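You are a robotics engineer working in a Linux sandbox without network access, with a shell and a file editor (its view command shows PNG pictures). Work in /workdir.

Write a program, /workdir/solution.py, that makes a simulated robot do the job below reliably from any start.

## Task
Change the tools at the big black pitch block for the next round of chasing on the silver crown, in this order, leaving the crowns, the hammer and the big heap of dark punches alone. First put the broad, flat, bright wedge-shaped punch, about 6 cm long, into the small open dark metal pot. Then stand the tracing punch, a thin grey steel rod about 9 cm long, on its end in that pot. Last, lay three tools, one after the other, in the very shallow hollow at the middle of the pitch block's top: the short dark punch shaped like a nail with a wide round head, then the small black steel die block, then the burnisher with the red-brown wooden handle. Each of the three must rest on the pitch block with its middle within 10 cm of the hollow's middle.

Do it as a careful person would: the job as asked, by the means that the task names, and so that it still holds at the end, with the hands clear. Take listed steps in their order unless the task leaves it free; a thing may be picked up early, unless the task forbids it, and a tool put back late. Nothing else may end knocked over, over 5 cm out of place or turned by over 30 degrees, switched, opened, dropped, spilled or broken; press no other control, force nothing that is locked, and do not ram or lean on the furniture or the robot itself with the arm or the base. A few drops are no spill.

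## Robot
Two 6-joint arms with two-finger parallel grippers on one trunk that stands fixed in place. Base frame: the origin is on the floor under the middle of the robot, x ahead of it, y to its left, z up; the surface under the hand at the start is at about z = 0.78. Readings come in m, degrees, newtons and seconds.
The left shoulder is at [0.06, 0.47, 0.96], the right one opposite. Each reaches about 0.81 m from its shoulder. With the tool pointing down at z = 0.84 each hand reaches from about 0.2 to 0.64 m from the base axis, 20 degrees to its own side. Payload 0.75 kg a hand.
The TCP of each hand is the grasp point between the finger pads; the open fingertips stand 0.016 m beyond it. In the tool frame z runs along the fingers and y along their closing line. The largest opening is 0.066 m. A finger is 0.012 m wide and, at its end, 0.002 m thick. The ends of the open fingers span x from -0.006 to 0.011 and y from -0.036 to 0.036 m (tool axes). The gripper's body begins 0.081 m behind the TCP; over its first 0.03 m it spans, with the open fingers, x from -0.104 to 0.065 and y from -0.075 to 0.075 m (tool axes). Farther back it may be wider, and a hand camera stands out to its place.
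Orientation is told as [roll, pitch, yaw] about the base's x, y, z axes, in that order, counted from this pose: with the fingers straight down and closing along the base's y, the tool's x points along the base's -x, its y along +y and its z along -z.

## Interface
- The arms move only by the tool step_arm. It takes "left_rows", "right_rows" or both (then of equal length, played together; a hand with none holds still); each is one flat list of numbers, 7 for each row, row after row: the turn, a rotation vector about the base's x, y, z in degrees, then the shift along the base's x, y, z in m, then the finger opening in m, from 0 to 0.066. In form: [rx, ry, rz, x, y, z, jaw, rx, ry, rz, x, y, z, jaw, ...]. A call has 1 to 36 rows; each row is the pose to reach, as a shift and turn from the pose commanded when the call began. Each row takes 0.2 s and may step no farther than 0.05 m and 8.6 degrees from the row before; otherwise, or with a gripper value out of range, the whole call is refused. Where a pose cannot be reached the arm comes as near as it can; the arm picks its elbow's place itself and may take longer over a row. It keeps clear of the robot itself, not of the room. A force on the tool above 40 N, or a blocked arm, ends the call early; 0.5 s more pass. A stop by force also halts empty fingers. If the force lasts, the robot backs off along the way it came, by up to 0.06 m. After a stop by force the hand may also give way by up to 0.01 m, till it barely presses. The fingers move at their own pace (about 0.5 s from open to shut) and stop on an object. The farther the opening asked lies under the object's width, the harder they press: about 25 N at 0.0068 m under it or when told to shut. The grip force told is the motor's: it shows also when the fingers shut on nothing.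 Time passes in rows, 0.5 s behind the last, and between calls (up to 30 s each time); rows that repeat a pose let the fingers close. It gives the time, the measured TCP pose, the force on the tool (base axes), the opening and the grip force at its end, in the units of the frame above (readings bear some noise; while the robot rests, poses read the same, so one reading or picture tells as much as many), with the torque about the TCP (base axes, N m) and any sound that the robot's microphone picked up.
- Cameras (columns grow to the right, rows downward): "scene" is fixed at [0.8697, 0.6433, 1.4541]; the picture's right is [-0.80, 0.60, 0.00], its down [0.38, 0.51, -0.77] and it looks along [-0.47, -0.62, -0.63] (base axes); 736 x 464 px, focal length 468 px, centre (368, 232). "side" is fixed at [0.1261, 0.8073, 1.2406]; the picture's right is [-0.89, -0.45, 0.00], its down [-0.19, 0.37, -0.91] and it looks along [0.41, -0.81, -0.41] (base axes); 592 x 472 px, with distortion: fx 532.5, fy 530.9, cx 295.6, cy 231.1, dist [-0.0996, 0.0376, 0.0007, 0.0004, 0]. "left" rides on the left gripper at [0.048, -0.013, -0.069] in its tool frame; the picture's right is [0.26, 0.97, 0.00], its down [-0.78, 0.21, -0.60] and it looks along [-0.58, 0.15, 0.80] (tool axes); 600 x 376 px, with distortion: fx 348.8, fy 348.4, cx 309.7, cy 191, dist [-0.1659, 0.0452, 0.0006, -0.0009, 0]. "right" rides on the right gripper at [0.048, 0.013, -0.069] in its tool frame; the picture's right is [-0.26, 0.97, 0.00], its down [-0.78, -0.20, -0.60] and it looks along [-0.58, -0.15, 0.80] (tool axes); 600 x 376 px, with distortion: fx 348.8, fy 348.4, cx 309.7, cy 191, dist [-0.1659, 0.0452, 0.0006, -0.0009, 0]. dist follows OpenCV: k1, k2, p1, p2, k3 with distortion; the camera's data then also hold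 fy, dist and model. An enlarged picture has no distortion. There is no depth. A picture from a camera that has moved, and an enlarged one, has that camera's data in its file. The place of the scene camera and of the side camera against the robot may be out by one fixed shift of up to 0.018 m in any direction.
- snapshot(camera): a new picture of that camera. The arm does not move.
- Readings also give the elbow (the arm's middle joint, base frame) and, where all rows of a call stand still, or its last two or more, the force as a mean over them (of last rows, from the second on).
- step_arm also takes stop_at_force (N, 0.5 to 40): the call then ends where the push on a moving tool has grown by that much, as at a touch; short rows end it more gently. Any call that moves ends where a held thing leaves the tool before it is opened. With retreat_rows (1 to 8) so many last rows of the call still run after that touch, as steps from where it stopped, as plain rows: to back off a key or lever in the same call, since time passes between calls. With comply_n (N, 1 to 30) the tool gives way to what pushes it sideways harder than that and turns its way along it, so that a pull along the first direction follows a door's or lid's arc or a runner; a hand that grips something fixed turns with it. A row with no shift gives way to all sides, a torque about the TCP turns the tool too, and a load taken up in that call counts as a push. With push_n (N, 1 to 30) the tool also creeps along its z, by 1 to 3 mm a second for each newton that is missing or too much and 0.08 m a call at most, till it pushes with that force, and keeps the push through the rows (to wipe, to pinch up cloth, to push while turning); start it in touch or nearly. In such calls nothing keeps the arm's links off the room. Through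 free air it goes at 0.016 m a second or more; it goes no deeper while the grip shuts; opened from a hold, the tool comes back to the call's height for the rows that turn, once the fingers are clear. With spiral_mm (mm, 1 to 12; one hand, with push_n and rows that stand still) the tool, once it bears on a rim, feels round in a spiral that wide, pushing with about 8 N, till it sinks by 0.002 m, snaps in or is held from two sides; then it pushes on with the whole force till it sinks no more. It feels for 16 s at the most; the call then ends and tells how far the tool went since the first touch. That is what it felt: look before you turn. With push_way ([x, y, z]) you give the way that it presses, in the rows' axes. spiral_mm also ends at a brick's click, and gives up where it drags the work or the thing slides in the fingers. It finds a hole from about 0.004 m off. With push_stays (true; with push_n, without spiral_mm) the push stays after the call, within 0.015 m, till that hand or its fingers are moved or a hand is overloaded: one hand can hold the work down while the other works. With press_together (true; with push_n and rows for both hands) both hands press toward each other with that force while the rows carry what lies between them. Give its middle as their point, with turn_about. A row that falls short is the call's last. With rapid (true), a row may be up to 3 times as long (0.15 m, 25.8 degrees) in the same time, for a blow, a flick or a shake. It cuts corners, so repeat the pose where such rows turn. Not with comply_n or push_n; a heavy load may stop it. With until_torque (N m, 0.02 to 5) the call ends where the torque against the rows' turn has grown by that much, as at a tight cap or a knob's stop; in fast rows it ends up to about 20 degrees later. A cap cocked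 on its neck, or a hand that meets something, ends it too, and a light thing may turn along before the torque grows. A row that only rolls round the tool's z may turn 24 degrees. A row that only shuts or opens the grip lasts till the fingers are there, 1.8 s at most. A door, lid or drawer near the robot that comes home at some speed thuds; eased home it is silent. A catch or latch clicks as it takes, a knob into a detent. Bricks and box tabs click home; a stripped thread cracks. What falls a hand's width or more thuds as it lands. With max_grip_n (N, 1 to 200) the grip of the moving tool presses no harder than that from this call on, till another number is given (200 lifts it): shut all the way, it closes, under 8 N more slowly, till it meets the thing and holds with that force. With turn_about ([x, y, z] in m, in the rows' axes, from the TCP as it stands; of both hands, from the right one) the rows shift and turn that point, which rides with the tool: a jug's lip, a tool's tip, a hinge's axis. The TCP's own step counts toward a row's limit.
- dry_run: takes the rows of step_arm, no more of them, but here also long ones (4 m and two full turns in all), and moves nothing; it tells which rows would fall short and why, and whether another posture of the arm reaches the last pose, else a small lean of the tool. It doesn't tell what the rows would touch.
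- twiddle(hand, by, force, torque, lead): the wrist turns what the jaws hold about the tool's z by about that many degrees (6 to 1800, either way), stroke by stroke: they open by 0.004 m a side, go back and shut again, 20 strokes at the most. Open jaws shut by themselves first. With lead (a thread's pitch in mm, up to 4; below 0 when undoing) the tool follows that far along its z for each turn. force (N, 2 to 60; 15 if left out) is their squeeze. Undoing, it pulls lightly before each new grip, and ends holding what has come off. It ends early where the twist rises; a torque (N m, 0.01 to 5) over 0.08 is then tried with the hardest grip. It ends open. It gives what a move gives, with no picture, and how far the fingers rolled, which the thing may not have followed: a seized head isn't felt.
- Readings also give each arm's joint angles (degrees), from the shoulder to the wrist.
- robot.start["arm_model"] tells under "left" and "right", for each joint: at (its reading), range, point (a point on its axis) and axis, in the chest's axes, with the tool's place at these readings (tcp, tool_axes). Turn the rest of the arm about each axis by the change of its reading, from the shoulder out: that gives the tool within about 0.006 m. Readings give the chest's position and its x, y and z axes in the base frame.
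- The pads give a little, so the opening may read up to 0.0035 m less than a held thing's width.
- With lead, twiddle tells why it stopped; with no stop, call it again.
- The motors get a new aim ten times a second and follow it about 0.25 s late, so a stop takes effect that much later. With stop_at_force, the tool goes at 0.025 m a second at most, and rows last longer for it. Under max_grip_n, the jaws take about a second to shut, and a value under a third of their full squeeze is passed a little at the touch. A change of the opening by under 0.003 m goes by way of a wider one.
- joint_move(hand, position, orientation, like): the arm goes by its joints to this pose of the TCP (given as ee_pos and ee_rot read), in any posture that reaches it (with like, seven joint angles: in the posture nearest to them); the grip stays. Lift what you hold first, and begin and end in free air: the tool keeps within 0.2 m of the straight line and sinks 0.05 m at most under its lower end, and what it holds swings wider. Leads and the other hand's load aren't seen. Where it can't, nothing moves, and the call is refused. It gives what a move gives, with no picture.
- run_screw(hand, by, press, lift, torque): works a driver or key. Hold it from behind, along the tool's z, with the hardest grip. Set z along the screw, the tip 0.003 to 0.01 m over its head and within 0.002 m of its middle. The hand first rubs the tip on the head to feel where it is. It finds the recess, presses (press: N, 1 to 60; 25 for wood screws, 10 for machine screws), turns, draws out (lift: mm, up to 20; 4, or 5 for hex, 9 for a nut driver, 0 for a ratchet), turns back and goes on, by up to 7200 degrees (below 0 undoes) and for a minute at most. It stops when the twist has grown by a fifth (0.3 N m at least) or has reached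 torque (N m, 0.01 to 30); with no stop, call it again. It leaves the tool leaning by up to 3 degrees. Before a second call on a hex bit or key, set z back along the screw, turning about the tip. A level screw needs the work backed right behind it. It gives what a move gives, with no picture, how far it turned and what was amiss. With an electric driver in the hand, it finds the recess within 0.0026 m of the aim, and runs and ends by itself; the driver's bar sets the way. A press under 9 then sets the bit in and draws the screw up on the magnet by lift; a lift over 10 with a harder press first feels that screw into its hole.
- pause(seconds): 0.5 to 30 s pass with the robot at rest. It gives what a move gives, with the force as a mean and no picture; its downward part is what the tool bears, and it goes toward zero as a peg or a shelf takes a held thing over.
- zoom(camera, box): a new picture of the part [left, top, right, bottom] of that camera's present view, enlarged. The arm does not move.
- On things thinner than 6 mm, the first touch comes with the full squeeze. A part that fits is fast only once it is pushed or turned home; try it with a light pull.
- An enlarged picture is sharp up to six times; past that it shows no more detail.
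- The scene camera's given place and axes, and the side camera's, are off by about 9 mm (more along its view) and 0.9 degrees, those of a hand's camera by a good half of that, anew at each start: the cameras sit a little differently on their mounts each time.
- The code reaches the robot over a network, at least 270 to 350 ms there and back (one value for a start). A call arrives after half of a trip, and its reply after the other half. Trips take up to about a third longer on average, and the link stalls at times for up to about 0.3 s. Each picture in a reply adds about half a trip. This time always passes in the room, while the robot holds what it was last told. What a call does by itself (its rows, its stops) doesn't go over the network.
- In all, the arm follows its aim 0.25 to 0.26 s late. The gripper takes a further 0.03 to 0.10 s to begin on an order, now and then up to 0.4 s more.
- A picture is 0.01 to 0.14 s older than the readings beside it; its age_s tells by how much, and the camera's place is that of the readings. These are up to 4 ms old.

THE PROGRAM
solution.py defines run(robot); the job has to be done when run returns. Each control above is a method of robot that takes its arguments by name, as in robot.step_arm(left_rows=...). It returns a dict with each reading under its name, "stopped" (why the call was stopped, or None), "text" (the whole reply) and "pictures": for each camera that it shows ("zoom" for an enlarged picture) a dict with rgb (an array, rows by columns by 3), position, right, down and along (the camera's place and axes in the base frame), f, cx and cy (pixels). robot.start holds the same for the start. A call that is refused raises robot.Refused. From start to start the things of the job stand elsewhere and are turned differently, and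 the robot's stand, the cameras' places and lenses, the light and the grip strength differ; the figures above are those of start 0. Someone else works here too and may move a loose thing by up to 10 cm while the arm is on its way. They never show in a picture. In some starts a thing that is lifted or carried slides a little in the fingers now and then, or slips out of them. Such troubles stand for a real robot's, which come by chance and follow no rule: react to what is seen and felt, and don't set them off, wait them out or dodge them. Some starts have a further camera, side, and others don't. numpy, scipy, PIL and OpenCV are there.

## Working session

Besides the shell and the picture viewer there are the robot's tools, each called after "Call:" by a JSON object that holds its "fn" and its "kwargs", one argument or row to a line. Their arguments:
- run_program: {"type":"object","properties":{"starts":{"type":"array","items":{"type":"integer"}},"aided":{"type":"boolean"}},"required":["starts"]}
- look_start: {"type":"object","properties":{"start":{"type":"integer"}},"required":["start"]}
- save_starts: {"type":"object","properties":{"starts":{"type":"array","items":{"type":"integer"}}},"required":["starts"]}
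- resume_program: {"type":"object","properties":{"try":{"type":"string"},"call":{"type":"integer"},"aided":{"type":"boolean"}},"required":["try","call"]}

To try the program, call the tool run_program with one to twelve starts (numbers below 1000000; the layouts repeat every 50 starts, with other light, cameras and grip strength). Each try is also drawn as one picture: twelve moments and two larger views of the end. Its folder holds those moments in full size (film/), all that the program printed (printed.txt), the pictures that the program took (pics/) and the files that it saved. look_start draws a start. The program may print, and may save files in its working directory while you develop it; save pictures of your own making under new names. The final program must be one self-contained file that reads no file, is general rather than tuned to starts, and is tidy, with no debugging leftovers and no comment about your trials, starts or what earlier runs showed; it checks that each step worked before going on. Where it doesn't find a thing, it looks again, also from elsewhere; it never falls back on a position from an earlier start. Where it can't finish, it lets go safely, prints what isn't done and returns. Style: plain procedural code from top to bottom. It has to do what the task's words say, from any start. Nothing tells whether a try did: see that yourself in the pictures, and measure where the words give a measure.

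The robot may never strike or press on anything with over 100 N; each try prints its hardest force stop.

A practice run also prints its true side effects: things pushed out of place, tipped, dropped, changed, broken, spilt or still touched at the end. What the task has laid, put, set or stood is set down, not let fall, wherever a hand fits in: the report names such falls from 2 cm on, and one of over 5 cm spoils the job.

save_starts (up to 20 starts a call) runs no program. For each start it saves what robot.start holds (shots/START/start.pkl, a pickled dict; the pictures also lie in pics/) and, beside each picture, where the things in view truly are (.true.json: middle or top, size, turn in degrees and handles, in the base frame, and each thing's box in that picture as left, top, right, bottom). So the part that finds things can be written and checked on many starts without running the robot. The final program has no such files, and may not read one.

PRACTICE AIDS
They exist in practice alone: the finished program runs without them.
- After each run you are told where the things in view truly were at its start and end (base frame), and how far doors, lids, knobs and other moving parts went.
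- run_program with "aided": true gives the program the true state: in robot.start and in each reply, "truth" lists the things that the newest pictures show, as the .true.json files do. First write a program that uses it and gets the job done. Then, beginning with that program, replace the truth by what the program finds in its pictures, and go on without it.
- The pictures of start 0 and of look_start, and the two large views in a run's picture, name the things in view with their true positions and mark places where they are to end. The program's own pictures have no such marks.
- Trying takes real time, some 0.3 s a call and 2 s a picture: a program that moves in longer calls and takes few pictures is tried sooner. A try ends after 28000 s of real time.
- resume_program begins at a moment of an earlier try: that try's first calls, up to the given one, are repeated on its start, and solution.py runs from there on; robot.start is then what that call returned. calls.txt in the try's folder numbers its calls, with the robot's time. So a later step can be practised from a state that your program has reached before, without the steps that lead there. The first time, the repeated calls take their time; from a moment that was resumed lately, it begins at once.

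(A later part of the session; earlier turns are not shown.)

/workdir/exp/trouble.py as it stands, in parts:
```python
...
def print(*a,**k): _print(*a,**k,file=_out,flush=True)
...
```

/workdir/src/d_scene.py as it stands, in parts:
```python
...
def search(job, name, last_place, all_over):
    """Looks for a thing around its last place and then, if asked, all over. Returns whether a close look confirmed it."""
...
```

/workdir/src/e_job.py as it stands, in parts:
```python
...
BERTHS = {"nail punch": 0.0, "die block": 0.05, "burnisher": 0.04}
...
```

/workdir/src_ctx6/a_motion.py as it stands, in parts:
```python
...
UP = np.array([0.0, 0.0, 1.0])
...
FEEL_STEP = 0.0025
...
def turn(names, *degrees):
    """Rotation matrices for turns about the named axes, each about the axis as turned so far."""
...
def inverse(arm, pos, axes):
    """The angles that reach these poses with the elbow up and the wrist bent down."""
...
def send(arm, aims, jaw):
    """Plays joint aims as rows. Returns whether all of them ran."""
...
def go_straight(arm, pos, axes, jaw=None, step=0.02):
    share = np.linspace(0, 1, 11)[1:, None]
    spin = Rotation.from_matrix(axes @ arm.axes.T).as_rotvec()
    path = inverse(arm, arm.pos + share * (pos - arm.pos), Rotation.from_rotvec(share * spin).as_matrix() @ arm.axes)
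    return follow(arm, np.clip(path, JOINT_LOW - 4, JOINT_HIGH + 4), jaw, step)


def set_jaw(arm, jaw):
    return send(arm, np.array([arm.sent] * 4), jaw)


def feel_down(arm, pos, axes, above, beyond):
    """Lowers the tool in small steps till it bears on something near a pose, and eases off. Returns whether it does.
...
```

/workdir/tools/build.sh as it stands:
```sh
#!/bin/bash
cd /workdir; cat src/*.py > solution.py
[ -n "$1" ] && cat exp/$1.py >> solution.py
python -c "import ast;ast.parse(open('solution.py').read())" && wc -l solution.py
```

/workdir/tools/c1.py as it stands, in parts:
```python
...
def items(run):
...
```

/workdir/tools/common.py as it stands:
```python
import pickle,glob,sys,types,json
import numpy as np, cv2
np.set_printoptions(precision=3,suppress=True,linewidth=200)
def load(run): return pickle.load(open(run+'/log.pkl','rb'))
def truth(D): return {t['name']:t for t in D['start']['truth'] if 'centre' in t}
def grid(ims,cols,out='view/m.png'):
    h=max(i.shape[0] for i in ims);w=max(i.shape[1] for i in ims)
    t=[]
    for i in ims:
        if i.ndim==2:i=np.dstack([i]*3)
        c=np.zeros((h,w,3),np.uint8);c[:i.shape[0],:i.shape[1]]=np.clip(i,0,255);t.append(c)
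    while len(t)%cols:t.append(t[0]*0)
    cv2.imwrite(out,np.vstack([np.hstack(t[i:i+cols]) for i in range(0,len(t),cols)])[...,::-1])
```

```bash
cd /workdir && cat > tools/rod.py <<'EOF'
import glob,re,sys,numpy as np,os
for r in sys.argv[1:]:
    L=open(r+'/trace.txt').read().split('\n')
    pot=None;cur=None
    for l in L:
        m=re.search(r'see -> True pot \[(.*?)\].*true \[(.*?)\]',l)
        if m: pot=(np.array(m[1].split(),float)[:3],np.array(m[2].split(),float))
        m=re.search(r'feel_down -> True aim \[(.*?)\] miss \[(.*?)\] tilt (\d+)',l)
        if m and 'held' not in l: miss=np.array(m[2].split(),float)
        m=re.search(r'grasp -> True (\w+)',l)
        if m: cur=m[1]
        m=re.search(r'carry -> True.*held \[(.*?)\] y(-?\d+) t(-?\d+) \| true \[(.*?)\] y(-?\d+) t(-?\d+)',l)
        if m: last=m
        m=re.search(r'feel_down -> True.*miss \[(.*?)\].*held \[(.*?)\] y(-?\d+) t(-?\d+) \| true \[(.*?)\] y(-?\d+) t(-?\d+)',l)
        if m and cur=='tracing' and pot is not None:
            b=np.array(last[1].split(),float);t=np.array(last[4].split(),float);way=np.radians(int(last[2])+180);u=np.array([np.cos(way),np.sin(way),0]);v=np.array([-u[1],u[0],0])
            e=(t-pot[1])-(b-pot[0]);d=np.array(m[5].split(),float)-pot[1]
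            F=re.search(r'traci \| true \[(.*?)\] y(-?\d+) t(-?\d+)',L[-3]+L[-2]+L[-4])
            print(r[5:],'pick dz %.1f'%miss[2],'err out %.1f side %.1f'%(e@u,e@v),'| down: out %.1f side %.1f z %s t %s miss %s'%(d@u,d@v,m[5].split()[2],m[7],m[1]),'| final t',F[3] if F else None)
EOF
python tools/rod.py runs/041*; cut -c1-250 runs/041_start211/trace.txt | sed -n '22,60p'; python - <<'EOF'
import sys;sys.path.insert(0,'/workdir/tools')
from common import *
D=load('/workdir/runs/041_start211')
for e in D['log'][-22:]:
    tr=e.get('truth') if e['kind']=='snap' else e['r'].get('truth')
    s=' '.join('%s %s y%s t%s'%(t['name'][:7],np.round(np.array(t['centre'])*1000),t['yaw'],t.get('tilt')) for t in tr or [] if t['name'] in('tracing punch','punch pot') and 'centre' in t)
    r=e.get('r',{})
    print(e['kind'],e.get('n',e.get('tag')),np.round(np.array(r.get('left_ee_pos',[0]))*1000,1),r.get('left_grip_width'),r.get('left_ft_force'),s)
EOF
```

```text
041_start211 pick dz 1.6 err out -0.6 side -0.8 | down: out 24.1 side 2.3 z 823. t 99 miss  2.2 -2.1  2.2 | final t 123
041_start213 pick dz 0.6 err out -0.6 side 0.4 | down: out 23.6 side -3.2 z 824. t 98 miss 3.1 0.7 0.5 | final t 99
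041_start26 pick dz 3.9 err out -4.1 side 0.5 | down: out 22.7 side -2.0 z 823. t 104 miss 0.4 1.7 2.6 | final t 104
041_start27 pick dz 3.5 err out 1.2 side 1.6 | down: out 26.8 side -2.0 z 823. t 99 miss 1.1 2.1 2.5 | final t 99
041_start28 pick dz 6.4 err out -1.8 side 1.3 | down: out 24.7 side 4.1 z 824. t 81 miss 0.8 0.7 3.3 | final t 79
041_start78 pick dz 5.1 err out -2.5 side 1.0 | down: out 23.9 side 3.3 z 823. t 80 miss 0.1 1.  5.1 | final t 80
# 77 t  166  let_go -> None  (cpu 0.0)
# 79 t  168   see -> True pot [747.7 407.4 835.3  52.7] sc 0.78 0.71 0.69 | true [750. 406. 807.] y85 t0 #79 (cpu 0.7)
# 79 t  168  head_shows -> True  (cpu 0.7)
# 79 t  168 put_in_pot -> True  (cpu 1.3)
# 79 t  168 plan_pick -> obj tracing punch left cost 2.5 tilt 48 head -90 y.z 0.00 x.z -0.74 (cpu 0.3)
# 81 t  174 see -> True tracing punch [438.7 -40.1 851.4 -89.2] sc 0.81 0.76 0.86 | true [440. -40. 854.] y-90 t2 #81 (cpu 0.7)
# 81 t  174 plan_pick -> obj tracing punch left cost 2.5 tilt 48 head -89 y.z 0.00 x.z -0.74 (cpu 0.2)
# 83 t  180  lies_still -> True tracing punch [438.7 -40.1 851.4 -89.2] sc 0.81 0.76 0.86 | true [440. -40. 854.] y-90 t2 #83 (cpu 0.5)
# 92 t  193  feel_down -> True aim [438.3  -7.7 864.2] miss [0.2 0.7 1.6] tilt 48 head -89 y.z 0.00 x.z -0.74 (cpu 0.0)
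   INHAND tracing punch #94 [-13.3  -0.7  32.7] believed [-11.3  -0.   34.3] w 7.8 
# 94 t  197 grasp -> True tracing punch w 7.8 held [439.7 -39.8 888.4] y-89 t1 | true [439. -40. 891.] y-92 t2 #94 (cpu 0.5)
   INHAND tracing punch #95 [-12.    0.5  38. ] believed [-11.3  -0.   34.3] w 7.9 SLID
# 95 t  202  carry -> True aim [648.8 375.5 949.2] miss [ 0.1 -0.6 -1.7] w 7.9 held [665.7 380.7 916. ] y14 t84 | true [668. 381. 913.] y22 t97 #95 (cpu 0.0)
# 96 t  202  see -> True pot [747.2 408.4 835.2  47.8] sc 0.71 0.69 0.67 | true [750. 406. 807.] y85 t0 #96 (cpu 0.6)
# 97 t  206  carry -> True aim [715.6 396.9 923.2] miss [-2.3 -1.4 -3.3] w 7.9 held [729.9 401.5 888.4] y19 t84 | true [733. 400. 885.] y24 t97 #97 (cpu 0.0)
#110 t  219  feel_down -> True aim [706.2 393.5 855.2] miss [ 2.2 -2.1  2.2] tilt 48 head 20 y.z 0.00 x.z 0.74 held [725.6 397.4 826.3] y20 t83 | true [728. 396. 823.] y22 t99 #110 (cpu 0.1)
   INHAND tracing punch #112 [-8.2  0.5 46.9] believed [-11.3  -0.   34.3] w 23.6 SLID
#113 t  224  let_go -> None  (cpu 0.0)
#115 t  226   see -> True pot [745.8 407.6 834.5  79.1] sc 0.69 0.67 0.66 | true [748. 405. 807.] y85 t0 #115 (cpu 0.7)
#115 t  226  head_shows -> False  (cpu 0.7)
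#117 t  230   see -> True pot [744.1 407.8 835.1 144.3] sc 0.67 0.66 0.84 | true [748. 405. 807.] y85 t0 #117 (cpu 0.7)
#117 t  230  head_shows -> True  (cpu 0.7)
#117 t  230 put_in_pot -> True  (cpu 2.3)
All tools are changed.
FINAL pot | true [748. 405. 807.] y85 t0 #118 ; broad | true [767. 408. 814.] y-170 t72 #118 ; traci | true [735. 400. 818.] y21 t123 #118 ; nail  | true [519. 316. 785.] y68 t12 #118 ; die b | true [416. 325. 788.] y-87 t0 #118 ; burni | true [ 495.
END clock 236.8 calls 118 cpu 67
step_arm 97 [715.4 383.7 924.1] 0.0079 [-22.0, 6.2, -0.4] punch p [750. 406. 807.] y85.0 t0 tracing [733. 400. 885.] y24.0 t97
snap 98 [0] None None punch p [750. 406. 807.] y85.0 t0 tracing [733. 400. 885.] y24.0 t97
step_arm 99 [705.3 378.8 880.1] 0.0079 [5.6, -1.4, 4.9] punch p [749. 405. 807.] y85.0 t0 tracing [723. 397. 842.] y21.0 t98
step_arm 100 [706.  378.7 872.4] 0.0079 [-18.4, 5.6, 3.2] punch p [748. 405. 807.] y85.0 t0 tracing [724. 397. 834.] y22.0 t98
step_arm 101 [706.6 379.  870.4] 0.0079 [-12.9, 4.9, 4.0] punch p [748. 405. 807.] y85.0 t0 tracing [724. 397. 832.] y22.0 t98
step_arm 102 [706.7 378.8 867.3] 0.0079 [-10.3, 4.4, 4.7] punch p [748. 405. 807.] y85.0 t0 tracing [725. 397. 830.] y22.0 t98
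step_arm 103 [706.6 378.7 865.3] 0.0079 [-11.9, 3.7, 4.1] punch p [748. 405. 807.] y85.0 t0 tracing [725. 397. 828.] y23.0 t98
step_arm 104 [706.9 378.3 863.1] 0.0079 [-17.0, 5.0, 4.8] punch p [748. 405. 807.] y85.0 t0 tracing [725. 397. 825.] y23.0 t98
step_arm 105 [707.4 378.4 861.2] 0.0079 [-11.7, 2.9, 5.3] punch p [748. 405. 807.] y85.0 t0 tracing [725. 397. 824.] y22.0 t98
step_arm 106 [708.4 378.4 861.2] 0.0079 [-16.6, 4.6, 6.7] punch p [748. 405. 807.] y85.0 t0 tracing [726. 397. 824.] y21.0 t98
step_arm 107 [709.5 378.1 861. ] 0.0079 [-12.1, 3.6, 7.5] punch p [748. 405. 807.] y85.0 t0 tracing [728. 396. 824.] y21.0 t98
step_arm 108 [710.  377.8 860.8] 0.0079 [-7.2, 1.8, 8.7] punch p [748. 405. 807.] y85.0 t0 tracing [728. 396. 824.] y20.0 t98
step_arm 109 [709.8 377.4 860.7] 0.0079 [1.9, -1.2, 1.1] punch p [748. 405. 807.] y85.0 t0 tracing [728. 396. 823.] y22.0 t99
snap 110 [0] None None punch p [748. 405. 807.] y85.0 t0 tracing [728. 396. 823.] y22.0 t99
snap 111 [0] None None punch p [748. 405. 807.] y85.0 t0 tracing [728. 396. 823.] y21.0 t99
step_arm 112 [708.5 376.9 858.7] 0.0236 [5.0, -1.1, 0.7] punch p [748. 405. 807.] y85.0 t0 tracing [735. 400. 818.] y21.0 t123
step_arm 113 [671.6 364.6 903.1] 0.0236 [20.0, -4.8, -5.4] punch p [748. 405. 807.] y85.0 t0 tracing [735. 400. 818.] y21.0 t123
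step_arm 114 [649.2 362.9 953.5] 0.0658 [17.6, -6.2, -5.3] punch p [748. 405. 807.] y85.0 t0 tracing [735. 400. 818.] y21.0 t123
snap 115 [0] None None punch p [748. 405. 807.] y85.0 t0 tracing [735. 400. 818.] y21.0 t123
step_arm 116 [720.6 406.1 949.8] 0.0658 [-30.0, 4.8, -4.8] punch p [748. 405. 807.] y85.0 t0 tracing [735. 400. 818.] y21.0 t123
snap 117 [0] None None punch p [748. 405. 807.] y85.0 t0 tracing [735. 400. 818.] y21.0 t123
step_arm 118 [ 332.9  442.8 1041.2] 0.0658 [12.0, -1.6, 3.4] punch p [748. 405. 807.] y85.0 t0 tracing [735. 400. 818.] y21.0 t123
```

```bash
cd /workdir && python - <<'EOF'
s=open('exp/dbg.py').read()
s+='''
STEPS={k:v for k,v in list(STEPS.items())[:2]};BERTHS={}
VARIANTS='AABCD'*5
_lg=let_go;_fd0=feel_down.__wrapped__ if hasattr(feel_down,'__wrapped__') else feel_down
def _rod():
    t=_S.truth['tracing punch'];le=np.radians(abs(t['tilt']-90));y=np.radians(t['yaw'])
    return np.array(t['centre']),np.array([np.cos(y)*np.sin(le),np.sin(y)*np.sin(le),-np.cos(le)]),np.array(_S.truth['punch pot']['centre'])
def _st(u):
    c,d,p=_rod();f=c+0.04*d-p
    return np.degrees(np.arcsin(-d@u)),f@u*1000,(f[2]+p[2])*1000
def let_go(arm,name):
    if name!='tracing punch': return _lg(arm,name)
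    rng=np.random.default_rng(1);u=turn('z',_S.job.potted[name].way)[:,0];axes0=arm.axes.copy()
    c,d,p=_rod();g0=(c-0.022*d-arm.pos)@arm.axes;side=np.cross(UP,u)
    for i,v in enumerate(VARIANTS):
        goal,wrist=arm.q,arm.pos-arm.links[2]*arm.axes[:,2]-arm.shoulder
        swing=wrist*wrist[2]-UP*(wrist@wrist);step=inverse(arm,arm.pos-FEEL_STEP*swing/swing[2],arm.axes)-inverse(arm,arm.pos,arm.axes)
        p0=arm.pos.copy()
        if v=='B': send(arm,(arm.sent-3*step)[None],arm.jaw)
        if v=='D':
            for k in range(10):
                send(arm,(arm.sent-1.5*step)[None],arm.jaw)
                if arm.pos[2]-p0[2]>0.001: break
        if v=='C': set_jaw(arm,0.005)
        a=_st(u);p1=arm.pos.copy()
        set_jaw(arm,0.024);b=_st(u);m=(arm.pos-p1)*1000
        print('TRIAL',i,v,'lifted %.1f'%((p1-p0)[2]*1000),'before lean %.0f foot %.1f z %.1f'%a,'| hand out %.1f dz %.1f'%(m@u,m[2]),'| after lean %.0f foot %.1f'%b[:2],'slip %.1f'%(b[1]-a[1]),'tilt %.0f'%np.degrees(np.arccos(-arm.axes[2,2])))
        c,d,p=_rod();tgt=c-0.022*d-axes0@g0
        tgt[2]=max(tgt[2],p0[2]-0.002) if b[0]>20 else tgt[2]
        go_straight(arm,tgt+0.012*UP,axes0,step=0.012);go_straight(arm,tgt,axes0,step=0.012);set_jaw(arm,0.0)
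        if arm.width<0.004: print('LOST');break
        go_straight(arm,arm.pos+0.025*UP-0.006*u,arm.axes,step=0.012)
        c,d,p=_rod();lean=np.degrees(np.arcsin(-d@u))
        R=Rotation.from_rotvec(side*np.radians(8-lean)).as_matrix()
        foot=np.r_[p[:2],0.784]+(0.0202+rng.uniform(-0.003,0.003))*u
        axes=R@arm.axes;pos=foot-R@(c+0.04*d-arm.pos)
        go_straight(arm,pos+0.045*UP-0.006*u,axes,step=0.012)
        if not _fd0(arm,pos,axes,0.015,0.018): print('NO TOUCH')
    return _lg(arm,name)
'''
open('exp/rel.py','w').write(s)
EOF
tools/build.sh rel
```

```text
1326 solution.py
```

Call:
{"fn": "run_program", "kwargs": {
  "starts": [211,166],
  "aided": true
}}

```text
start 211: the program ran to its end; ended at 267 s after 134 calls; force stops 0; side effects: none; picture: runs/042_start211/film.png
truly, at the start (base frame, m): broad punch middle [0.48, 0.08, 0.854], turned -90.0 degrees; punch pot middle [0.75, 0.406, 0.807], turned 85.0 degrees; tracing punch middle [0.44, -0.04, 0.854], turned -90.0 degrees; punch pot top [0.75, 0.406, 0.784], turned 85.0 degrees; doming punch middle [0.519, 0.316, 0.785], turned 68.0 degrees; pitch block hollow top [0.555, 0.022, 0.842], turned 90.0 degrees; steel die block middle [0.416, 0.325, 0.788], turned -87.0 degrees; burnisher middle [0.495, -0.398, 0.788], turned 177.0 degrees; pitch block middle [0.518, 0.023, 0.819], turned 90.0 degrees; silver offcut middle [0.544, 0.055, 0.843], turned 90.0 degrees
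truly, at the end (base frame, m): broad punch middle [0.764, 0.409, 0.814], turned -178.0 degrees; punch pot middle [0.745, 0.406, 0.807], turned 83.0 degrees; tracing punch middle [0.742, 0.404, 0.812], turned -35.0 degrees; punch pot top [0.745, 0.406, 0.784], turned 83.0 degrees; doming punch middle [0.519, 0.316, 0.785], turned 68.0 degrees; pitch block hollow top [0.555, 0.022, 0.842], turned 90.0 degrees; steel die block middle [0.416, 0.325, 0.788], turned -87.0 degrees; burnisher middle [0.495, -0.398, 0.788], turned 177.0 degrees; scale tare button middle [0.594, 0.535, 0.799], slid to -0.0 (shut 0.0, open 0.002)
truly, parts that move: scale tare button slides from 0 (shut) to 2 (open) mm: -0 at the start, -0 to -0 on the way, -0 at the end; far left upper drawer slides from 0 (shut) to 340 (open) mm: 0 at the start, 0 to 0 on the way, 0 at the end; middle left upper drawer slides from 0 (shut) to 340 (open) mm: 0 at the start, 0 to 0 on the way, 0 at the end

start 166: the program ran to its end; ended at 738 s after 466 calls; force stops 0; side effects: punch pot was pushed out of place; picture: runs/042_start166/film.png
truly, at the start (base frame, m): broad punch middle [0.48, 0.03, 0.854], turned -90.0 degrees; punch pot middle [0.63, 0.388, 0.807], turned 39.0 degrees; tracing punch middle [0.44, -0.09, 0.854], turned -90.0 degrees; punch pot top [0.63, 0.388, 0.784], turned 39.0 degrees; doming punch middle [0.533, 0.298, 0.785], turned 5.0 degrees; pitch block hollow top [0.555, -0.028, 0.842], turned 90.0 degrees; steel die block middle [0.407, 0.373, 0.788], turned 59.0 degrees; burnisher middle [0.559, -0.412, 0.788], turned 95.0 degrees; pitch block middle [0.518, -0.027, 0.819], turned 90.0 degrees; silver offcut middle [0.544, 0.005, 0.843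], turned 90.0 degrees; scale tare button middle [0.594, 0.485, 0.799], slid to -0.0 (shut 0.0, open 0.002); far left upper drawer middle [0.477, 0.345, 0.637], slid to 0.0 (shut 0.0, open 0.34)
truly, at the end (base frame, m): broad punch middle [0.58, 0.431, 0.809], turned -152.0 degrees; punch pot middle [0.586, 0.422, 0.807], turned -44.0 degrees; tracing punch middle [0.592, 0.421, 0.813], turned 96.0 degrees; punch pot top [0.586, 0.422, 0.784], turned -44.0 degrees; doming punch middle [0.533, 0.298, 0.785], turned 5.0 degrees; pitch block hollow top [0.555, -0.028, 0.842], turned 90.0 degrees; steel die block middle [0.407, 0.373, 0.788], turned 59.0 degrees; burnisher middle [0.559, -0.412, 0.788], turned 95.0 degrees; scale tare button middle [0.594, 0.488, 0.799], slid to -0.0 (shut 0.0, open 0.002); scale middle [0.68, 0.541, 0.789], turned -91.0 degrees
truly, parts that move: scale tare button slides from 0 (shut) to 2 (open) mm: -0 at the start, -0 to -0 on the way, -0 at the end; far left upper drawer slides from 0 (shut) to 340 (open) mm: 0 at the start, 0 to 0 on the way, 0 at the end
```

```bash
cd /workdir && for r in runs/042*; do echo $r; grep -E "TRIAL|LOST|NO TOUCH|Error|STOP" $r/trace.txt; done
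```

```text
runs/042_start166
TRIAL 0 A lifted 0.0 before lean 8 foot 18.1 z 784.4 | hand out 1.5 dz -2.5 | after lean 10 foot 18.1 slip -0.0 tilt 53
TRIAL 1 A lifted 0.0 before lean 9 foot 17.0 z 783.5 | hand out 1.4 dz -2.4 | after lean 10 foot 16.7 slip -0.2 tilt 52
TRIAL 2 B lifted 0.1 before lean 9 foot 18.3 z 784.5 | hand out 1.2 dz -1.6 | after lean 9 foot 17.9 slip -0.4 tilt 51
TRIAL 3 C lifted 0.1 before lean 9 foot 16.6 z 784.5 | hand out 0.9 dz -1.3 | after lean 10 foot 17.2 slip 0.7 tilt 53
TRIAL 4 D lifted 1.6 before lean 8 foot 18.3 z 784.4 | hand out 0.6 dz 0.2 | after lean 8 foot 18.3 slip 0.0 tilt 50
TRIAL 5 A lifted 0.0 before lean 8 foot 17.6 z 784.4 | hand out 2.2 dz -2.7 | after lean 9 foot 18.3 slip 0.7 tilt 53
TRIAL 6 A lifted 0.0 before lean 8 foot 17.6 z 784.4 | hand out 1.7 dz -2.0 | after lean 9 foot 17.4 slip -0.2 tilt 52
TRIAL 7 B lifted -0.1 before lean 9 foot 17.9 z 784.5 | hand out 1.8 dz -1.4 | after lean 9 foot 17.9 slip -0.0 tilt 52
TRIAL 8 C lifted 0.0 before lean 9 foot 18.3 z 784.5 | hand out 0.5 dz -0.8 | after lean 8 foot 19.0 slip 0.7 tilt 52
TRIAL 9 D lifted 3.6 before lean 7 foot 19.5 z 787.3 | hand out 0.3 dz 1.0 | after lean 8 foot 18.5 slip -1.0 tilt 53
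TRIAL 10 A lifted 0.0 before lean 9 foot 16.9 z 783.5 | hand out 1.5 dz -2.7 | after lean 10 foot 16.8 slip -0.2 tilt 54
TRIAL 11 A lifted 0.0 before lean 7 foot 18.8 z 784.3 | hand out 1.6 dz -1.9 | after lean 7 foot 18.8 slip -0.0 tilt 51
TRIAL 12 B lifted 0.1 before lean 9 foot 18.3 z 783.5 | hand out 1.4 dz -1.7 | after lean 9 foot 17.4 slip -0.9 tilt 54
TRIAL 13 C lifted -0.2 before lean 9 foot 17.8 z 784.5 | hand out 1.5 dz -2.0 | after lean 9 foot 18.3 slip 0.5 tilt 52
TRIAL 14 D lifted 2.7 before lean 8 foot 18.9 z 786.4 | hand out 2.3 dz 1.8 | after lean 8 foot 18.9 slip 0.0 tilt 52
TRIAL 15 A lifted 0.0 before lean 9 foot 18.4 z 783.5 | hand out 2.0 dz -2.6 | after lean 9 foot 17.9 slip -0.5 tilt 53
TRIAL 16 A lifted 0.0 before lean 9 foot 18.0 z 783.5 | hand out 2.2 dz -1.6 | after lean 9 foot 18.3 slip 0.3 tilt 51
TRIAL 17 B lifted -0.1 before lean 9 foot 18.7 z 784.5 | hand out 1.5 dz -2.1 | after lean 9 foot 17.8 slip -0.9 tilt 52
TRIAL 18 C lifted -1.5 before lean 26 foot 2.6 z 787.0 | hand out 1.1 dz -1.0 | after lean 26 foot 0.4 slip -2.2 tilt 52
   STOP 443 stopped in row 1 (left hand): the held thing left the tool; the commanded pose is now the measured one
TRIAL 19 D lifted 0.3 before lean 1 foot 0.9 z 784.2 | hand out 0.6 dz 0.6 | after lean 1 foot 0.9 slip 0.0 tilt 33
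LOST
runs/042_start211
TRIAL 0 A lifted 0.0 before lean 9 foot 16.0 z 783.5 | hand out 2.1 dz -3.0 | after lean 32 foot -5.6 slip -21.6 tilt 48
TRIAL 1 A lifted 0.0 before lean 8 foot 17.4 z 784.4 | hand out 0.7 dz -1.6 | after lean 32 foot -16.1 slip -33.5 tilt 24
LOST
```

```bash
cd /workdir && grep -h "grasp -> True tracing" runs/029_start211/trace.txt runs/041*/trace.txt | cut -c1-140; python - <<'EOF'
s=open('exp/rel.py').read()
s=s.replace("VARIANTS='AABCD'*5","VARIANTS='DDDDDDDDDDBBBAAAA'")
s=s.replace("""send(arm,(arm.sent-1.5*step)[None],arm.jaw)
                if arm.pos[2]-p0[2]>0.001: break""","""send(arm,(arm.sent-step)[None],arm.jaw)
                if arm.pos[2]-p0[2]>0.0008: break
            print('   k',k)""").replace("for k in range(10)","for k in range(16)")
s=s.replace("        c,d,p=_rod();tgt=","        if b[0]>22: break\n        c,d,p=_rod();tgt=").replace("0.0202+rng.uniform(-0.003,0.003)","0.019+rng.uniform(-0.003,0.003)")
open('exp/rel.py','w').write(s)
EOF
tools/build.sh rel
```

```text
#105 t  248 grasp -> True tracing punch w 7.9 held [438.5 -38.2 890.2] y-90 t0 | true [439. -39. 891.] y-91 t4 #105 (cpu 0.6)
# 94 t  197 grasp -> True tracing punch w 7.8 held [439.7 -39.8 888.4] y-89 t1 | true [439. -40. 891.] y-92 t2 #94 (cpu 0.5)
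# 97 t  206 grasp -> True tracing punch w 6.5 held [440.3 -87.  889.4] y-90 t1 | true [438. -89. 892.] y-91 t2 #97 (cpu 0.4)
# 93 t  203 grasp -> True tracing punch w 6.3 held [392.1  12.1 894.9] y-90 t1 | true [390.   9. 889.] y-91 t5 #93 (cpu 0.4)
# 95 t  202 grasp -> True tracing punch w 7.7 held [441.4  13.6 893. ] y-91 t1 | true [440.  11. 890.] y-92 t3 #95 (cpu 0.4)
# 93 t  204 grasp -> True tracing punch w 7.5 held [390.3 -38.  895.5] y-90 t1 | true [393. -40. 891.] y-91 t2 #93 (cpu 0.4)
# 93 t  196 grasp -> True tracing punch w 7.5 held [389.3 -35.7 896.8] y-90 t1 | true [390. -40. 891.] y-91 t2 #93 (cpu 0.4)
1328 solution.py
```

Call:
{"fn": "run_program", "kwargs": {
  "starts": [211,28],
  "aided": true
}}

```text
start 211: the program ran to its end; ended at 745 s after 504 calls; force stops 0; side effects: punch pot was pushed out of place; picture: runs/043_start211/film.png
truly, at the start (base frame, m): broad punch middle [0.48, 0.08, 0.854], turned -90.0 degrees; punch pot middle [0.75, 0.406, 0.807], turned 85.0 degrees; tracing punch middle [0.44, -0.04, 0.854], turned -90.0 degrees; punch pot top [0.75, 0.406, 0.784], turned 85.0 degrees; doming punch middle [0.519, 0.316, 0.785], turned 68.0 degrees; pitch block hollow top [0.555, 0.022, 0.842], turned 90.0 degrees; steel die block middle [0.416, 0.325, 0.788], turned -87.0 degrees; burnisher middle [0.495, -0.398, 0.788], turned 177.0 degrees; pitch block middle [0.518, 0.023, 0.819], turned 90.0 degrees; silver offcut middle [0.544, 0.055, 0.843], turned 90.0 degrees
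truly, at the end (base frame, m): broad punch middle [0.709, 0.396, 0.813], turned -178.0 degrees; punch pot middle [0.693, 0.395, 0.807], turned 81.0 degrees; tracing punch middle [0.673, 0.384, 0.823], turned 10.0 degrees; punch pot top [0.693, 0.395, 0.784], turned 81.0 degrees; doming punch middle [0.519, 0.316, 0.785], turned 68.0 degrees; pitch block hollow top [0.555, 0.022, 0.842], turned 90.0 degrees; steel die block middle [0.416, 0.325, 0.788], turned -87.0 degrees; burnisher middle [0.495, -0.398, 0.788], turned 177.0 degrees; scale tare button middle [0.594, 0.535, 0.799], slid to -0.0 (shut 0.0, open 0.002)
truly, parts that move: scale tare button slides from 0 (shut) to 2 (open) mm: -0 at the start, -0 to -0 on the way, -0 at the end; far left upper drawer slides from 0 (shut) to 340 (open) mm: 0 at the start, 0 to 0 on the way, 0 at the end; middle left upper drawer slides from 0 (shut) to 340 (open) mm: 0 at the start, 0 to 0 on the way, 0 at the end

start 28: the program ran to its end; ended at 438 s after 263 calls; force stops 0; side effects: none; picture: runs/043_start28/film.png
truly, at the start (base frame, m): broad punch middle [0.43, 0.08, 0.854], turned -90.0 degrees; punch pot middle [0.552, 0.431, 0.807], turned 144.0 degrees; tracing punch middle [0.39, -0.04, 0.854], turned -90.0 degrees; punch pot top [0.552, 0.431, 0.784], turned 144.0 degrees; doming punch middle [0.375, 0.345, 0.785], turned 143.0 degrees; pitch block hollow top [0.505, 0.022, 0.842], turned 90.0 degrees; steel die block middle [0.356, 0.417, 0.788], turned 151.0 degrees; burnisher middle [0.602, -0.473, 0.788], turned -48.0 degrees; pitch block middle [0.468, 0.023, 0.819], turned 90.0 degrees; scale tare button middle [0.544, 0.535, 0.799], slid to -0.0 (shut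 0.0, open 0.002); far left upper drawer middle [0.427, 0.395, 0.637], slid to 0.0 (shut 0.0, open 0.34); scale middle [0.63, 0.59, 0.789], turned -90.0 degrees
truly, at the end (base frame, m): broad punch middle [0.559, 0.433, 0.813], turned 128.0 degrees; punch pot middle [0.55, 0.445, 0.807], turned 152.0 degrees; tracing punch middle [0.546, 0.448, 0.812], turned -119.0 degrees; punch pot top [0.55, 0.445, 0.784], turned 152.0 degrees; doming punch middle [0.375, 0.345, 0.785], turned 143.0 degrees; pitch block hollow top [0.505, 0.022, 0.842], turned 90.0 degrees; steel die block middle [0.356, 0.417, 0.788], turned 151.0 degrees; burnisher middle [0.602, -0.473, 0.788], turned -48.0 degrees; scale tare button middle [0.544, 0.535, 0.799], slid to -0.0 (shut 0.0, open 0.002); far left upper drawer middle [0.427, 0.395, 0.637], slid to 0.0 (shut 0.0, open 0.34); scale middle [0.63, 0.59, 0.789], turned -90.0 degrees
truly, parts that move: scale tare button slides from 0 (shut) to 2 (open) mm: -0 at the start, -0 to -0 on the way, -0 at the end; far left upper drawer slides from 0 (shut) to 340 (open) mm: 0 at the start, 0 to 0 on the way, 0 at the end; middle left upper drawer slides from 0 (shut) to 340 (open) mm: 0 at the start, 0 to 0 on the way, 0 at the end; middle left lower drawer slides from 0 (shut) to 340 (open) mm: 0 at the start, 0 to 0 on the way, 0 at the end
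```

```bash
cd /workdir && for r in runs/043*; do echo $r; grep -E "TRIAL|LOST|NO TOUCH|Error|STOP|^   k" $r/trace.txt | sed -z 's/\(   k [0-9]*\)\n/\1 /g'; done
```

```text
runs/043_start211
   k 9 TRIAL 0 D lifted 0.8 before lean 8 foot 18.8 z 784.4 | hand out 0.2 dz 0.4 | after lean 8 foot 18.8 slip -0.0 tilt 46
   k 7 TRIAL 1 D lifted 0.9 before lean 8 foot 19.5 z 784.4 | hand out -0.2 dz 0.2 | after lean 8 foot 18.9 slip -0.6 tilt 46
   k 5 TRIAL 2 D lifted 0.9 before lean 8 foot 18.3 z 784.4 | hand out 0.9 dz -0.8 | after lean 8 foot 19.0 slip 0.7 tilt 48
   k 6 TRIAL 3 D lifted 1.0 before lean 8 foot 18.5 z 784.4 | hand out 1.3 dz -0.8 | after lean 8 foot 18.8 slip 0.3 tilt 46
   k 8 TRIAL 4 D lifted 0.9 before lean 7 foot 21.1 z 784.3 | hand out 0.9 dz -0.7 | after lean 7 foot 19.8 slip -1.3 tilt 46
   k 6 TRIAL 5 D lifted 0.9 before lean 10 foot 17.7 z 784.6 | hand out 0.1 dz -0.0 | after lean 9 foot 18.4 slip 0.7 tilt 47
   k 4 TRIAL 6 D lifted 0.9 before lean 7 foot 19.0 z 784.3 | hand out 0.3 dz -0.2 | after lean 6 foot 19.7 slip 0.7 tilt 46
   k 6 TRIAL 7 D lifted 0.9 before lean 7 foot 19.8 z 784.3 | hand out 0.7 dz -0.6 | after lean 7 foot 19.5 slip -0.4 tilt 48
   k 7 TRIAL 8 D lifted 0.9 before lean 8 foot 19.1 z 784.4 | hand out 0.1 dz 0.3 | after lean 8 foot 19.1 slip 0.0 tilt 47
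   k 5 TRIAL 9 D lifted 0.8 before lean 8 foot 19.5 z 784.4 | hand out 1.3 dz -1.3 | after lean 8 foot 19.1 slip -0.3 tilt 47
TRIAL 10 B lifted 0.4 before lean 8 foot 16.9 z 784.4 | hand out 1.3 dz -1.3 | after lean 10 foot 17.4 slip 0.5 tilt 47
TRIAL 11 B lifted 0.3 before lean 10 foot 16.8 z 783.6 | hand out 1.6 dz -1.5 | after lean 10 foot 16.8 slip 0.0 tilt 45
TRIAL 12 B lifted 0.4 before lean 8 foot 19.1 z 784.4 | hand out 1.6 dz -1.0 | after lean 8 foot 19.1 slip 0.0 tilt 46
TRIAL 13 A lifted 0.0 before lean 9 foot 16.9 z 783.5 | hand out 0.6 dz -1.4 | after lean 10 foot 16.8 slip -0.1 tilt 47
TRIAL 14 A lifted 0.0 before lean 9 foot 16.6 z 783.5 | hand out 0.4 dz -0.5 | after lean 10 foot 16.8 slip 0.3 tilt 45
TRIAL 15 A lifted 0.0 before lean 7 foot 18.2 z 784.3 | hand out 0.5 dz -0.8 | after lean 9 foot 18.7 slip 0.5 tilt 45
TRIAL 16 A lifted 0.0 before lean 9 foot 17.2 z 783.5 | hand out 1.2 dz -1.0 | after lean 11 foot 16.7 slip -0.4 tilt 46
runs/043_start28
   k 5 TRIAL 0 D lifted 0.9 before lean 10 foot 17.1 z 784.6 | hand out 0.4 dz 0.6 | after lean 10 foot 17.1 slip 0.0 tilt 38
   k 6 TRIAL 1 D lifted 1.3 before lean 8 foot 17.6 z 785.4 | hand out 0.2 dz 0.6 | after lean 8 foot 17.6 slip 0.0 tilt 39
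   k 6 TRIAL 2 D lifted 0.9 before lean 9 foot 17.8 z 784.5 | hand out 0.3 dz 0.2 | after lean 9 foot 17.8 slip -0.0 tilt 37
   k 6 TRIAL 3 D lifted 0.9 before lean 8 foot 18.6 z 785.4 | hand out 0.4 dz 0.4 | after lean 8 foot 18.7 slip 0.0 tilt 39
   k 7 TRIAL 4 D lifted 1.1 before lean 8 foot 17.6 z 785.4 | hand out 0.1 dz 0.5 | after lean 9 foot 18.0 slip 0.4 tilt 38
   k 7 TRIAL 5 D lifted 1.2 before lean 8 foot 17.7 z 785.4 | hand out -0.7 dz 0.7 | after lean 8 foot 17.2 slip -0.5 tilt 40
   k 7 TRIAL 6 D lifted 2.0 before lean 8 foot 19.6 z 785.4 | hand out 0.4 dz 1.0 | after lean 39 foot -22.2 slip -41.7 tilt 42
```

```bash
cd /workdir && python - <<'EOF'
import sys;sys.path.insert(0,'/workdir/tools')
from common import *
D=load('/workdir/runs/043_start28')
def show(e):
    tr=e.get('truth') if e['kind']=='snap' else e['r'].get('truth')
    s=' | '.join('%s %s y%s t%s'%(t['name'][:5],np.round(np.array(t['centre'])*1000),t['yaw'],t.get('tilt')) for n in ('tracing punch','punch pot','broad punch') for t in tr or [] if t['name']==n and 'centre' in t and t['centre'][1]>0.2)
    r=e.get('r',{})
    print(e.get('n',e.get('tag')),np.round(np.array(r.get('left_ee_pos',[0]))*1000,1),r.get('left_grip_width'),r.get('left_finger_force'),np.round(r.get('left_ft_force',[0])),s)
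for e in D['log'][-36:-5]: show(e)
print([ (k,v) for t in D['log'][-10]['r']['truth'] if t['name'] in('tracing punch','punch pot') for k,v in t.items()])
EOF
```

```text
228 [542.4 460.4 850.3] 0.0064 33.1 [18. -4. -7.] traci [546. 468. 824.] y-103.0 t82 | punch [550. 444. 807.] y151.0 t0 | broad [559. 432. 813.] y127.0 t65
229 [542.  460.5 850.4] 0.0064 33.1 [18. -4. -6.] traci [545. 468. 824.] y-105.0 t82 | punch [550. 444. 807.] y151.0 t0 | broad [559. 432. 813.] y127.0 t65
230 [540.7 460.9 851.4] 0.0064 33.4 [10. -2. -8.] traci [543. 468. 825.] y-108.0 t82 | punch [550. 445. 807.] y152.0 t0 | broad [559. 433. 813.] y128.0 t65
231 [540.1 460.2 852.1] 0.0243 0.0 [10. -3. -8.] traci [545. 468. 824.] y-113.0 t81 | punch [550. 445. 807.] y152.0 t0 | broad [559. 433. 813.] y128.0 t65
232 [542.8 460.9 861.6] 0.0243 0.1 [20. -6. -5.] traci [545. 468. 824.] y-113.0 t81 | punch [550. 445. 807.] y152.0 t0 | broad [559. 433. 813.] y128.0 t65
233 [543.2 461.2 853.2] 0.0243 0.0 [ 3. -1.  5.] traci [545. 468. 824.] y-113.0 t81 | punch [550. 445. 807.] y152.0 t0 | broad [559. 433. 813.] y128.0 t65
234 [542.4 461.9 851.7] 0.0065 33.4 [-8.  2.  4.] traci [546. 467. 823.] y-89.0 t77 | punch [550. 445. 807.] y152.0 t0 | broad [559. 433. 813.] y128.0 t65
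235 [541.6 455.8 871.3] 0.0065 33.1 [ 3.  0. -9.] traci [545. 461. 843.] y-90.0 t77 | punch [550. 445. 807.] y152.0 t0 | broad [559. 433. 813.] y128.0 t65
236 [546.4 455.4 893. ] 0.0065 32.8 [-19.   6.   0.] traci [550. 463. 866.] y-92.0 t82 | punch [550. 445. 807.] y152.0 t0 | broad [559. 433. 813.] y128.0 t65
237 [543.4 461.6 868.8] 0.0065 33.0 [-3.  1.  3.] traci [547. 469. 842.] y-92.0 t82 | punch [550. 445. 807.] y152.0 t0 | broad [559. 433. 813.] y128.0 t65
238 [545.1 461.8 863.5] 0.0065 33.0 [-16.   4.   2.] traci [549. 469. 836.] y-92.0 t82 | punch [550. 445. 807.] y152.0 t0 | broad [559. 433. 813.] y128.0 t65
239 [545.2 461.6 861.4] 0.0065 33.1 [-15.   3.   4.] traci [549. 469. 834.] y-92.0 t82 | punch [550. 445. 807.] y152.0 t0 | broad [559. 433. 813.] y128.0 t65
240 [545.8 461.3 858.8] 0.0065 32.9 [-14.   3.   3.] traci [550. 469. 831.] y-92.0 t82 | punch [550. 445. 807.] y152.0 t0 | broad [559. 433. 813.] y128.0 t65
241 [546.2 461.5 855.7] 0.0065 32.8 [-15.   4.   2.] traci [550. 469. 828.] y-92.0 t82 | punch [550. 445. 807.] y152.0 t0 | broad [559. 433. 813.] y128.0 t65
242 [547.2 461.5 855.1] 0.0065 33.1 [-6.  0.  5.] traci [551. 469. 828.] y-90.0 t82 | punch [550. 445. 807.] y152.0 t0 | broad [559. 433. 813.] y128.0 t65
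243 [547.  461.3 851.9] 0.0065 32.5 [-12.   3.   4.] traci [551. 469. 824.] y-91.0 t82 | punch [550. 445. 807.] y152.0 t0 | broad [559. 433. 813.] y128.0 t65
244 [547.8 461.4 850.6] 0.0065 33.2 [-16.   4.   6.] traci [552. 469. 824.] y-91.0 t82 | punch [550. 445. 807.] y152.0 t0 | broad [559. 433. 813.] y128.0 t65
245 [548.3 461.7 850.6] 0.0065 33.1 [-12.   2.  10.] traci [552. 469. 824.] y-92.0 t82 | punch [550. 445. 807.] y152.0 t0 | broad [559. 433. 813.] y128.0 t65
246 [549.3 461.6 850.6] 0.0065 32.7 [-9.  1. 10.] traci [553. 469. 824.] y-93.0 t82 | punch [550. 445. 807.] y152.0 t0 | broad [559. 433. 813.] y128.0 t65
247 [549.4 461.6 850.7] 0.0065 32.9 [-7.  1.  2.] traci [553. 469. 824.] y-92.0 t82 | punch [550. 445. 807.] y152.0 t0 | broad [559. 433. 813.] y128.0 t65
248 [548.8 461.6 850.9] 0.0065 32.3 [-6.  2. -0.] traci [553. 469. 824.] y-93.0 t82 | punch [550. 445. 807.] y152.0 t0 | broad [559. 433. 813.] y128.0 t65
249 [547.8 461.6 850.8] 0.0065 32.3 [-6.  3. -1.] traci [552. 469. 824.] y-96.0 t82 | punch [550. 445. 807.] y152.0 t0 | broad [559. 433. 813.] y128.0 t64
250 [547.8 461.6 850.8] 0.0065 32.7 [12. -4. -2.] traci [551. 469. 824.] y-95.0 t82 | punch [550. 445. 807.] y152.0 t0 | broad [559. 433. 813.] y128.0 t64
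251 [547.3 461.8 850.7] 0.0065 33.3 [19. -6. -3.] traci [551. 469. 824.] y-96.0 t82 | punch [550. 445. 807.] y152.0 t0 | broad [559. 433. 813.] y128.0 t64
252 [546.5 462.1 850.9] 0.0065 32.7 [19. -5. -5.] traci [550. 469. 824.] y-96.0 t82 | punch [550. 445. 807.] y152.0 t0 | broad [559. 433. 813.] y128.0 t64
253 [545.6 462.  851. ] 0.0065 33.3 [13. -4. -6.] traci [549. 469. 824.] y-98.0 t82 | punch [550. 445. 807.] y152.0 t0 | broad [559. 433. 813.] y128.0 t64
254 [544.3 462.  851.2] 0.0065 32.8 [13. -3. -9.] traci [548. 470. 824.] y-101.0 t82 | punch [550. 445. 807.] y152.0 t0 | broad [559. 433. 813.] y128.0 t64
255 [544.  462.2 852.7] 0.0065 33.1 [ 8. -3. -8.] traci [547. 470. 825.] y-102.0 t82 | punch [550. 445. 807.] y152.0 t0 | broad [559. 433. 813.] y128.0 t64
256 [544.  462.6 853.7] 0.0242 0.1 [ 9. -3. -7.] traci [546. 448. 812.] y-119.0 t44 | punch [550. 445. 807.] y152.0 t0 | broad [559. 433. 813.] y128.0 t65
257 [543.9 462.4 854.3] 0.0324 0.1 [ 5. -1. -6.] traci [546. 448. 812.] y-119.0 t44 | punch [550. 445. 807.] y152.0 t0 | broad [559. 433. 813.] y128.0 t65
258 [545.  428.6 897.9] 0.0324 0.0 [ 1. -0. -9.] traci [546. 448. 812.] y-119.0 t44 | punch [550. 445. 807.] y152.0 t0 | broad [559. 433. 813.] y128.0 t65
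[('name', 'punch pot'), ('centre', [0.55, 0.445, 0.807]), ('size', [0.066, 0.066, 0.055]), ('yaw', 152.0), ('tilt', 0), ('foot_top_z', [0.78, 0.835]), ('name', 'tracing punch'), ('centre', [0.548, 0.47, 0.824]), ('size', [0.08, 0.011, 0.009]), ('yaw', -101.0), ('tilt', 82), ('foot_top_z', [0.784, 0.864]), ('name', 'punch pot'), ('top', [0.55, 0.445, 0.784]), ('size', [0.045, 0.045]), ('yaw', 152.0)]
```

```bash
cd /workdir
python - <<'EOF'
s=open('exp/rel.py').read()
s=s.replace("VARIANTS='DDDDDDDDDDBBBAAAA'","VARIANTS='D'*16")
s=s.replace("p0[2]>0.0008","p0[2]>0.0006").replace("0.019+rng.uniform(-0.003,0.003)","rng.uniform(0.012,0.019)").replace("default_rng(1)","default_rng(int(arm.pos[0]*1e6))")
s=s.replace("if b[0]>22: break","if b[0]>27: break")
s+="\nSTANCES['tracing punch']=(0.0178,8)\n"
open('exp/rel.py','w').write(s)
EOF
tools/build.sh rel
```

```text
1330 solution.py
```

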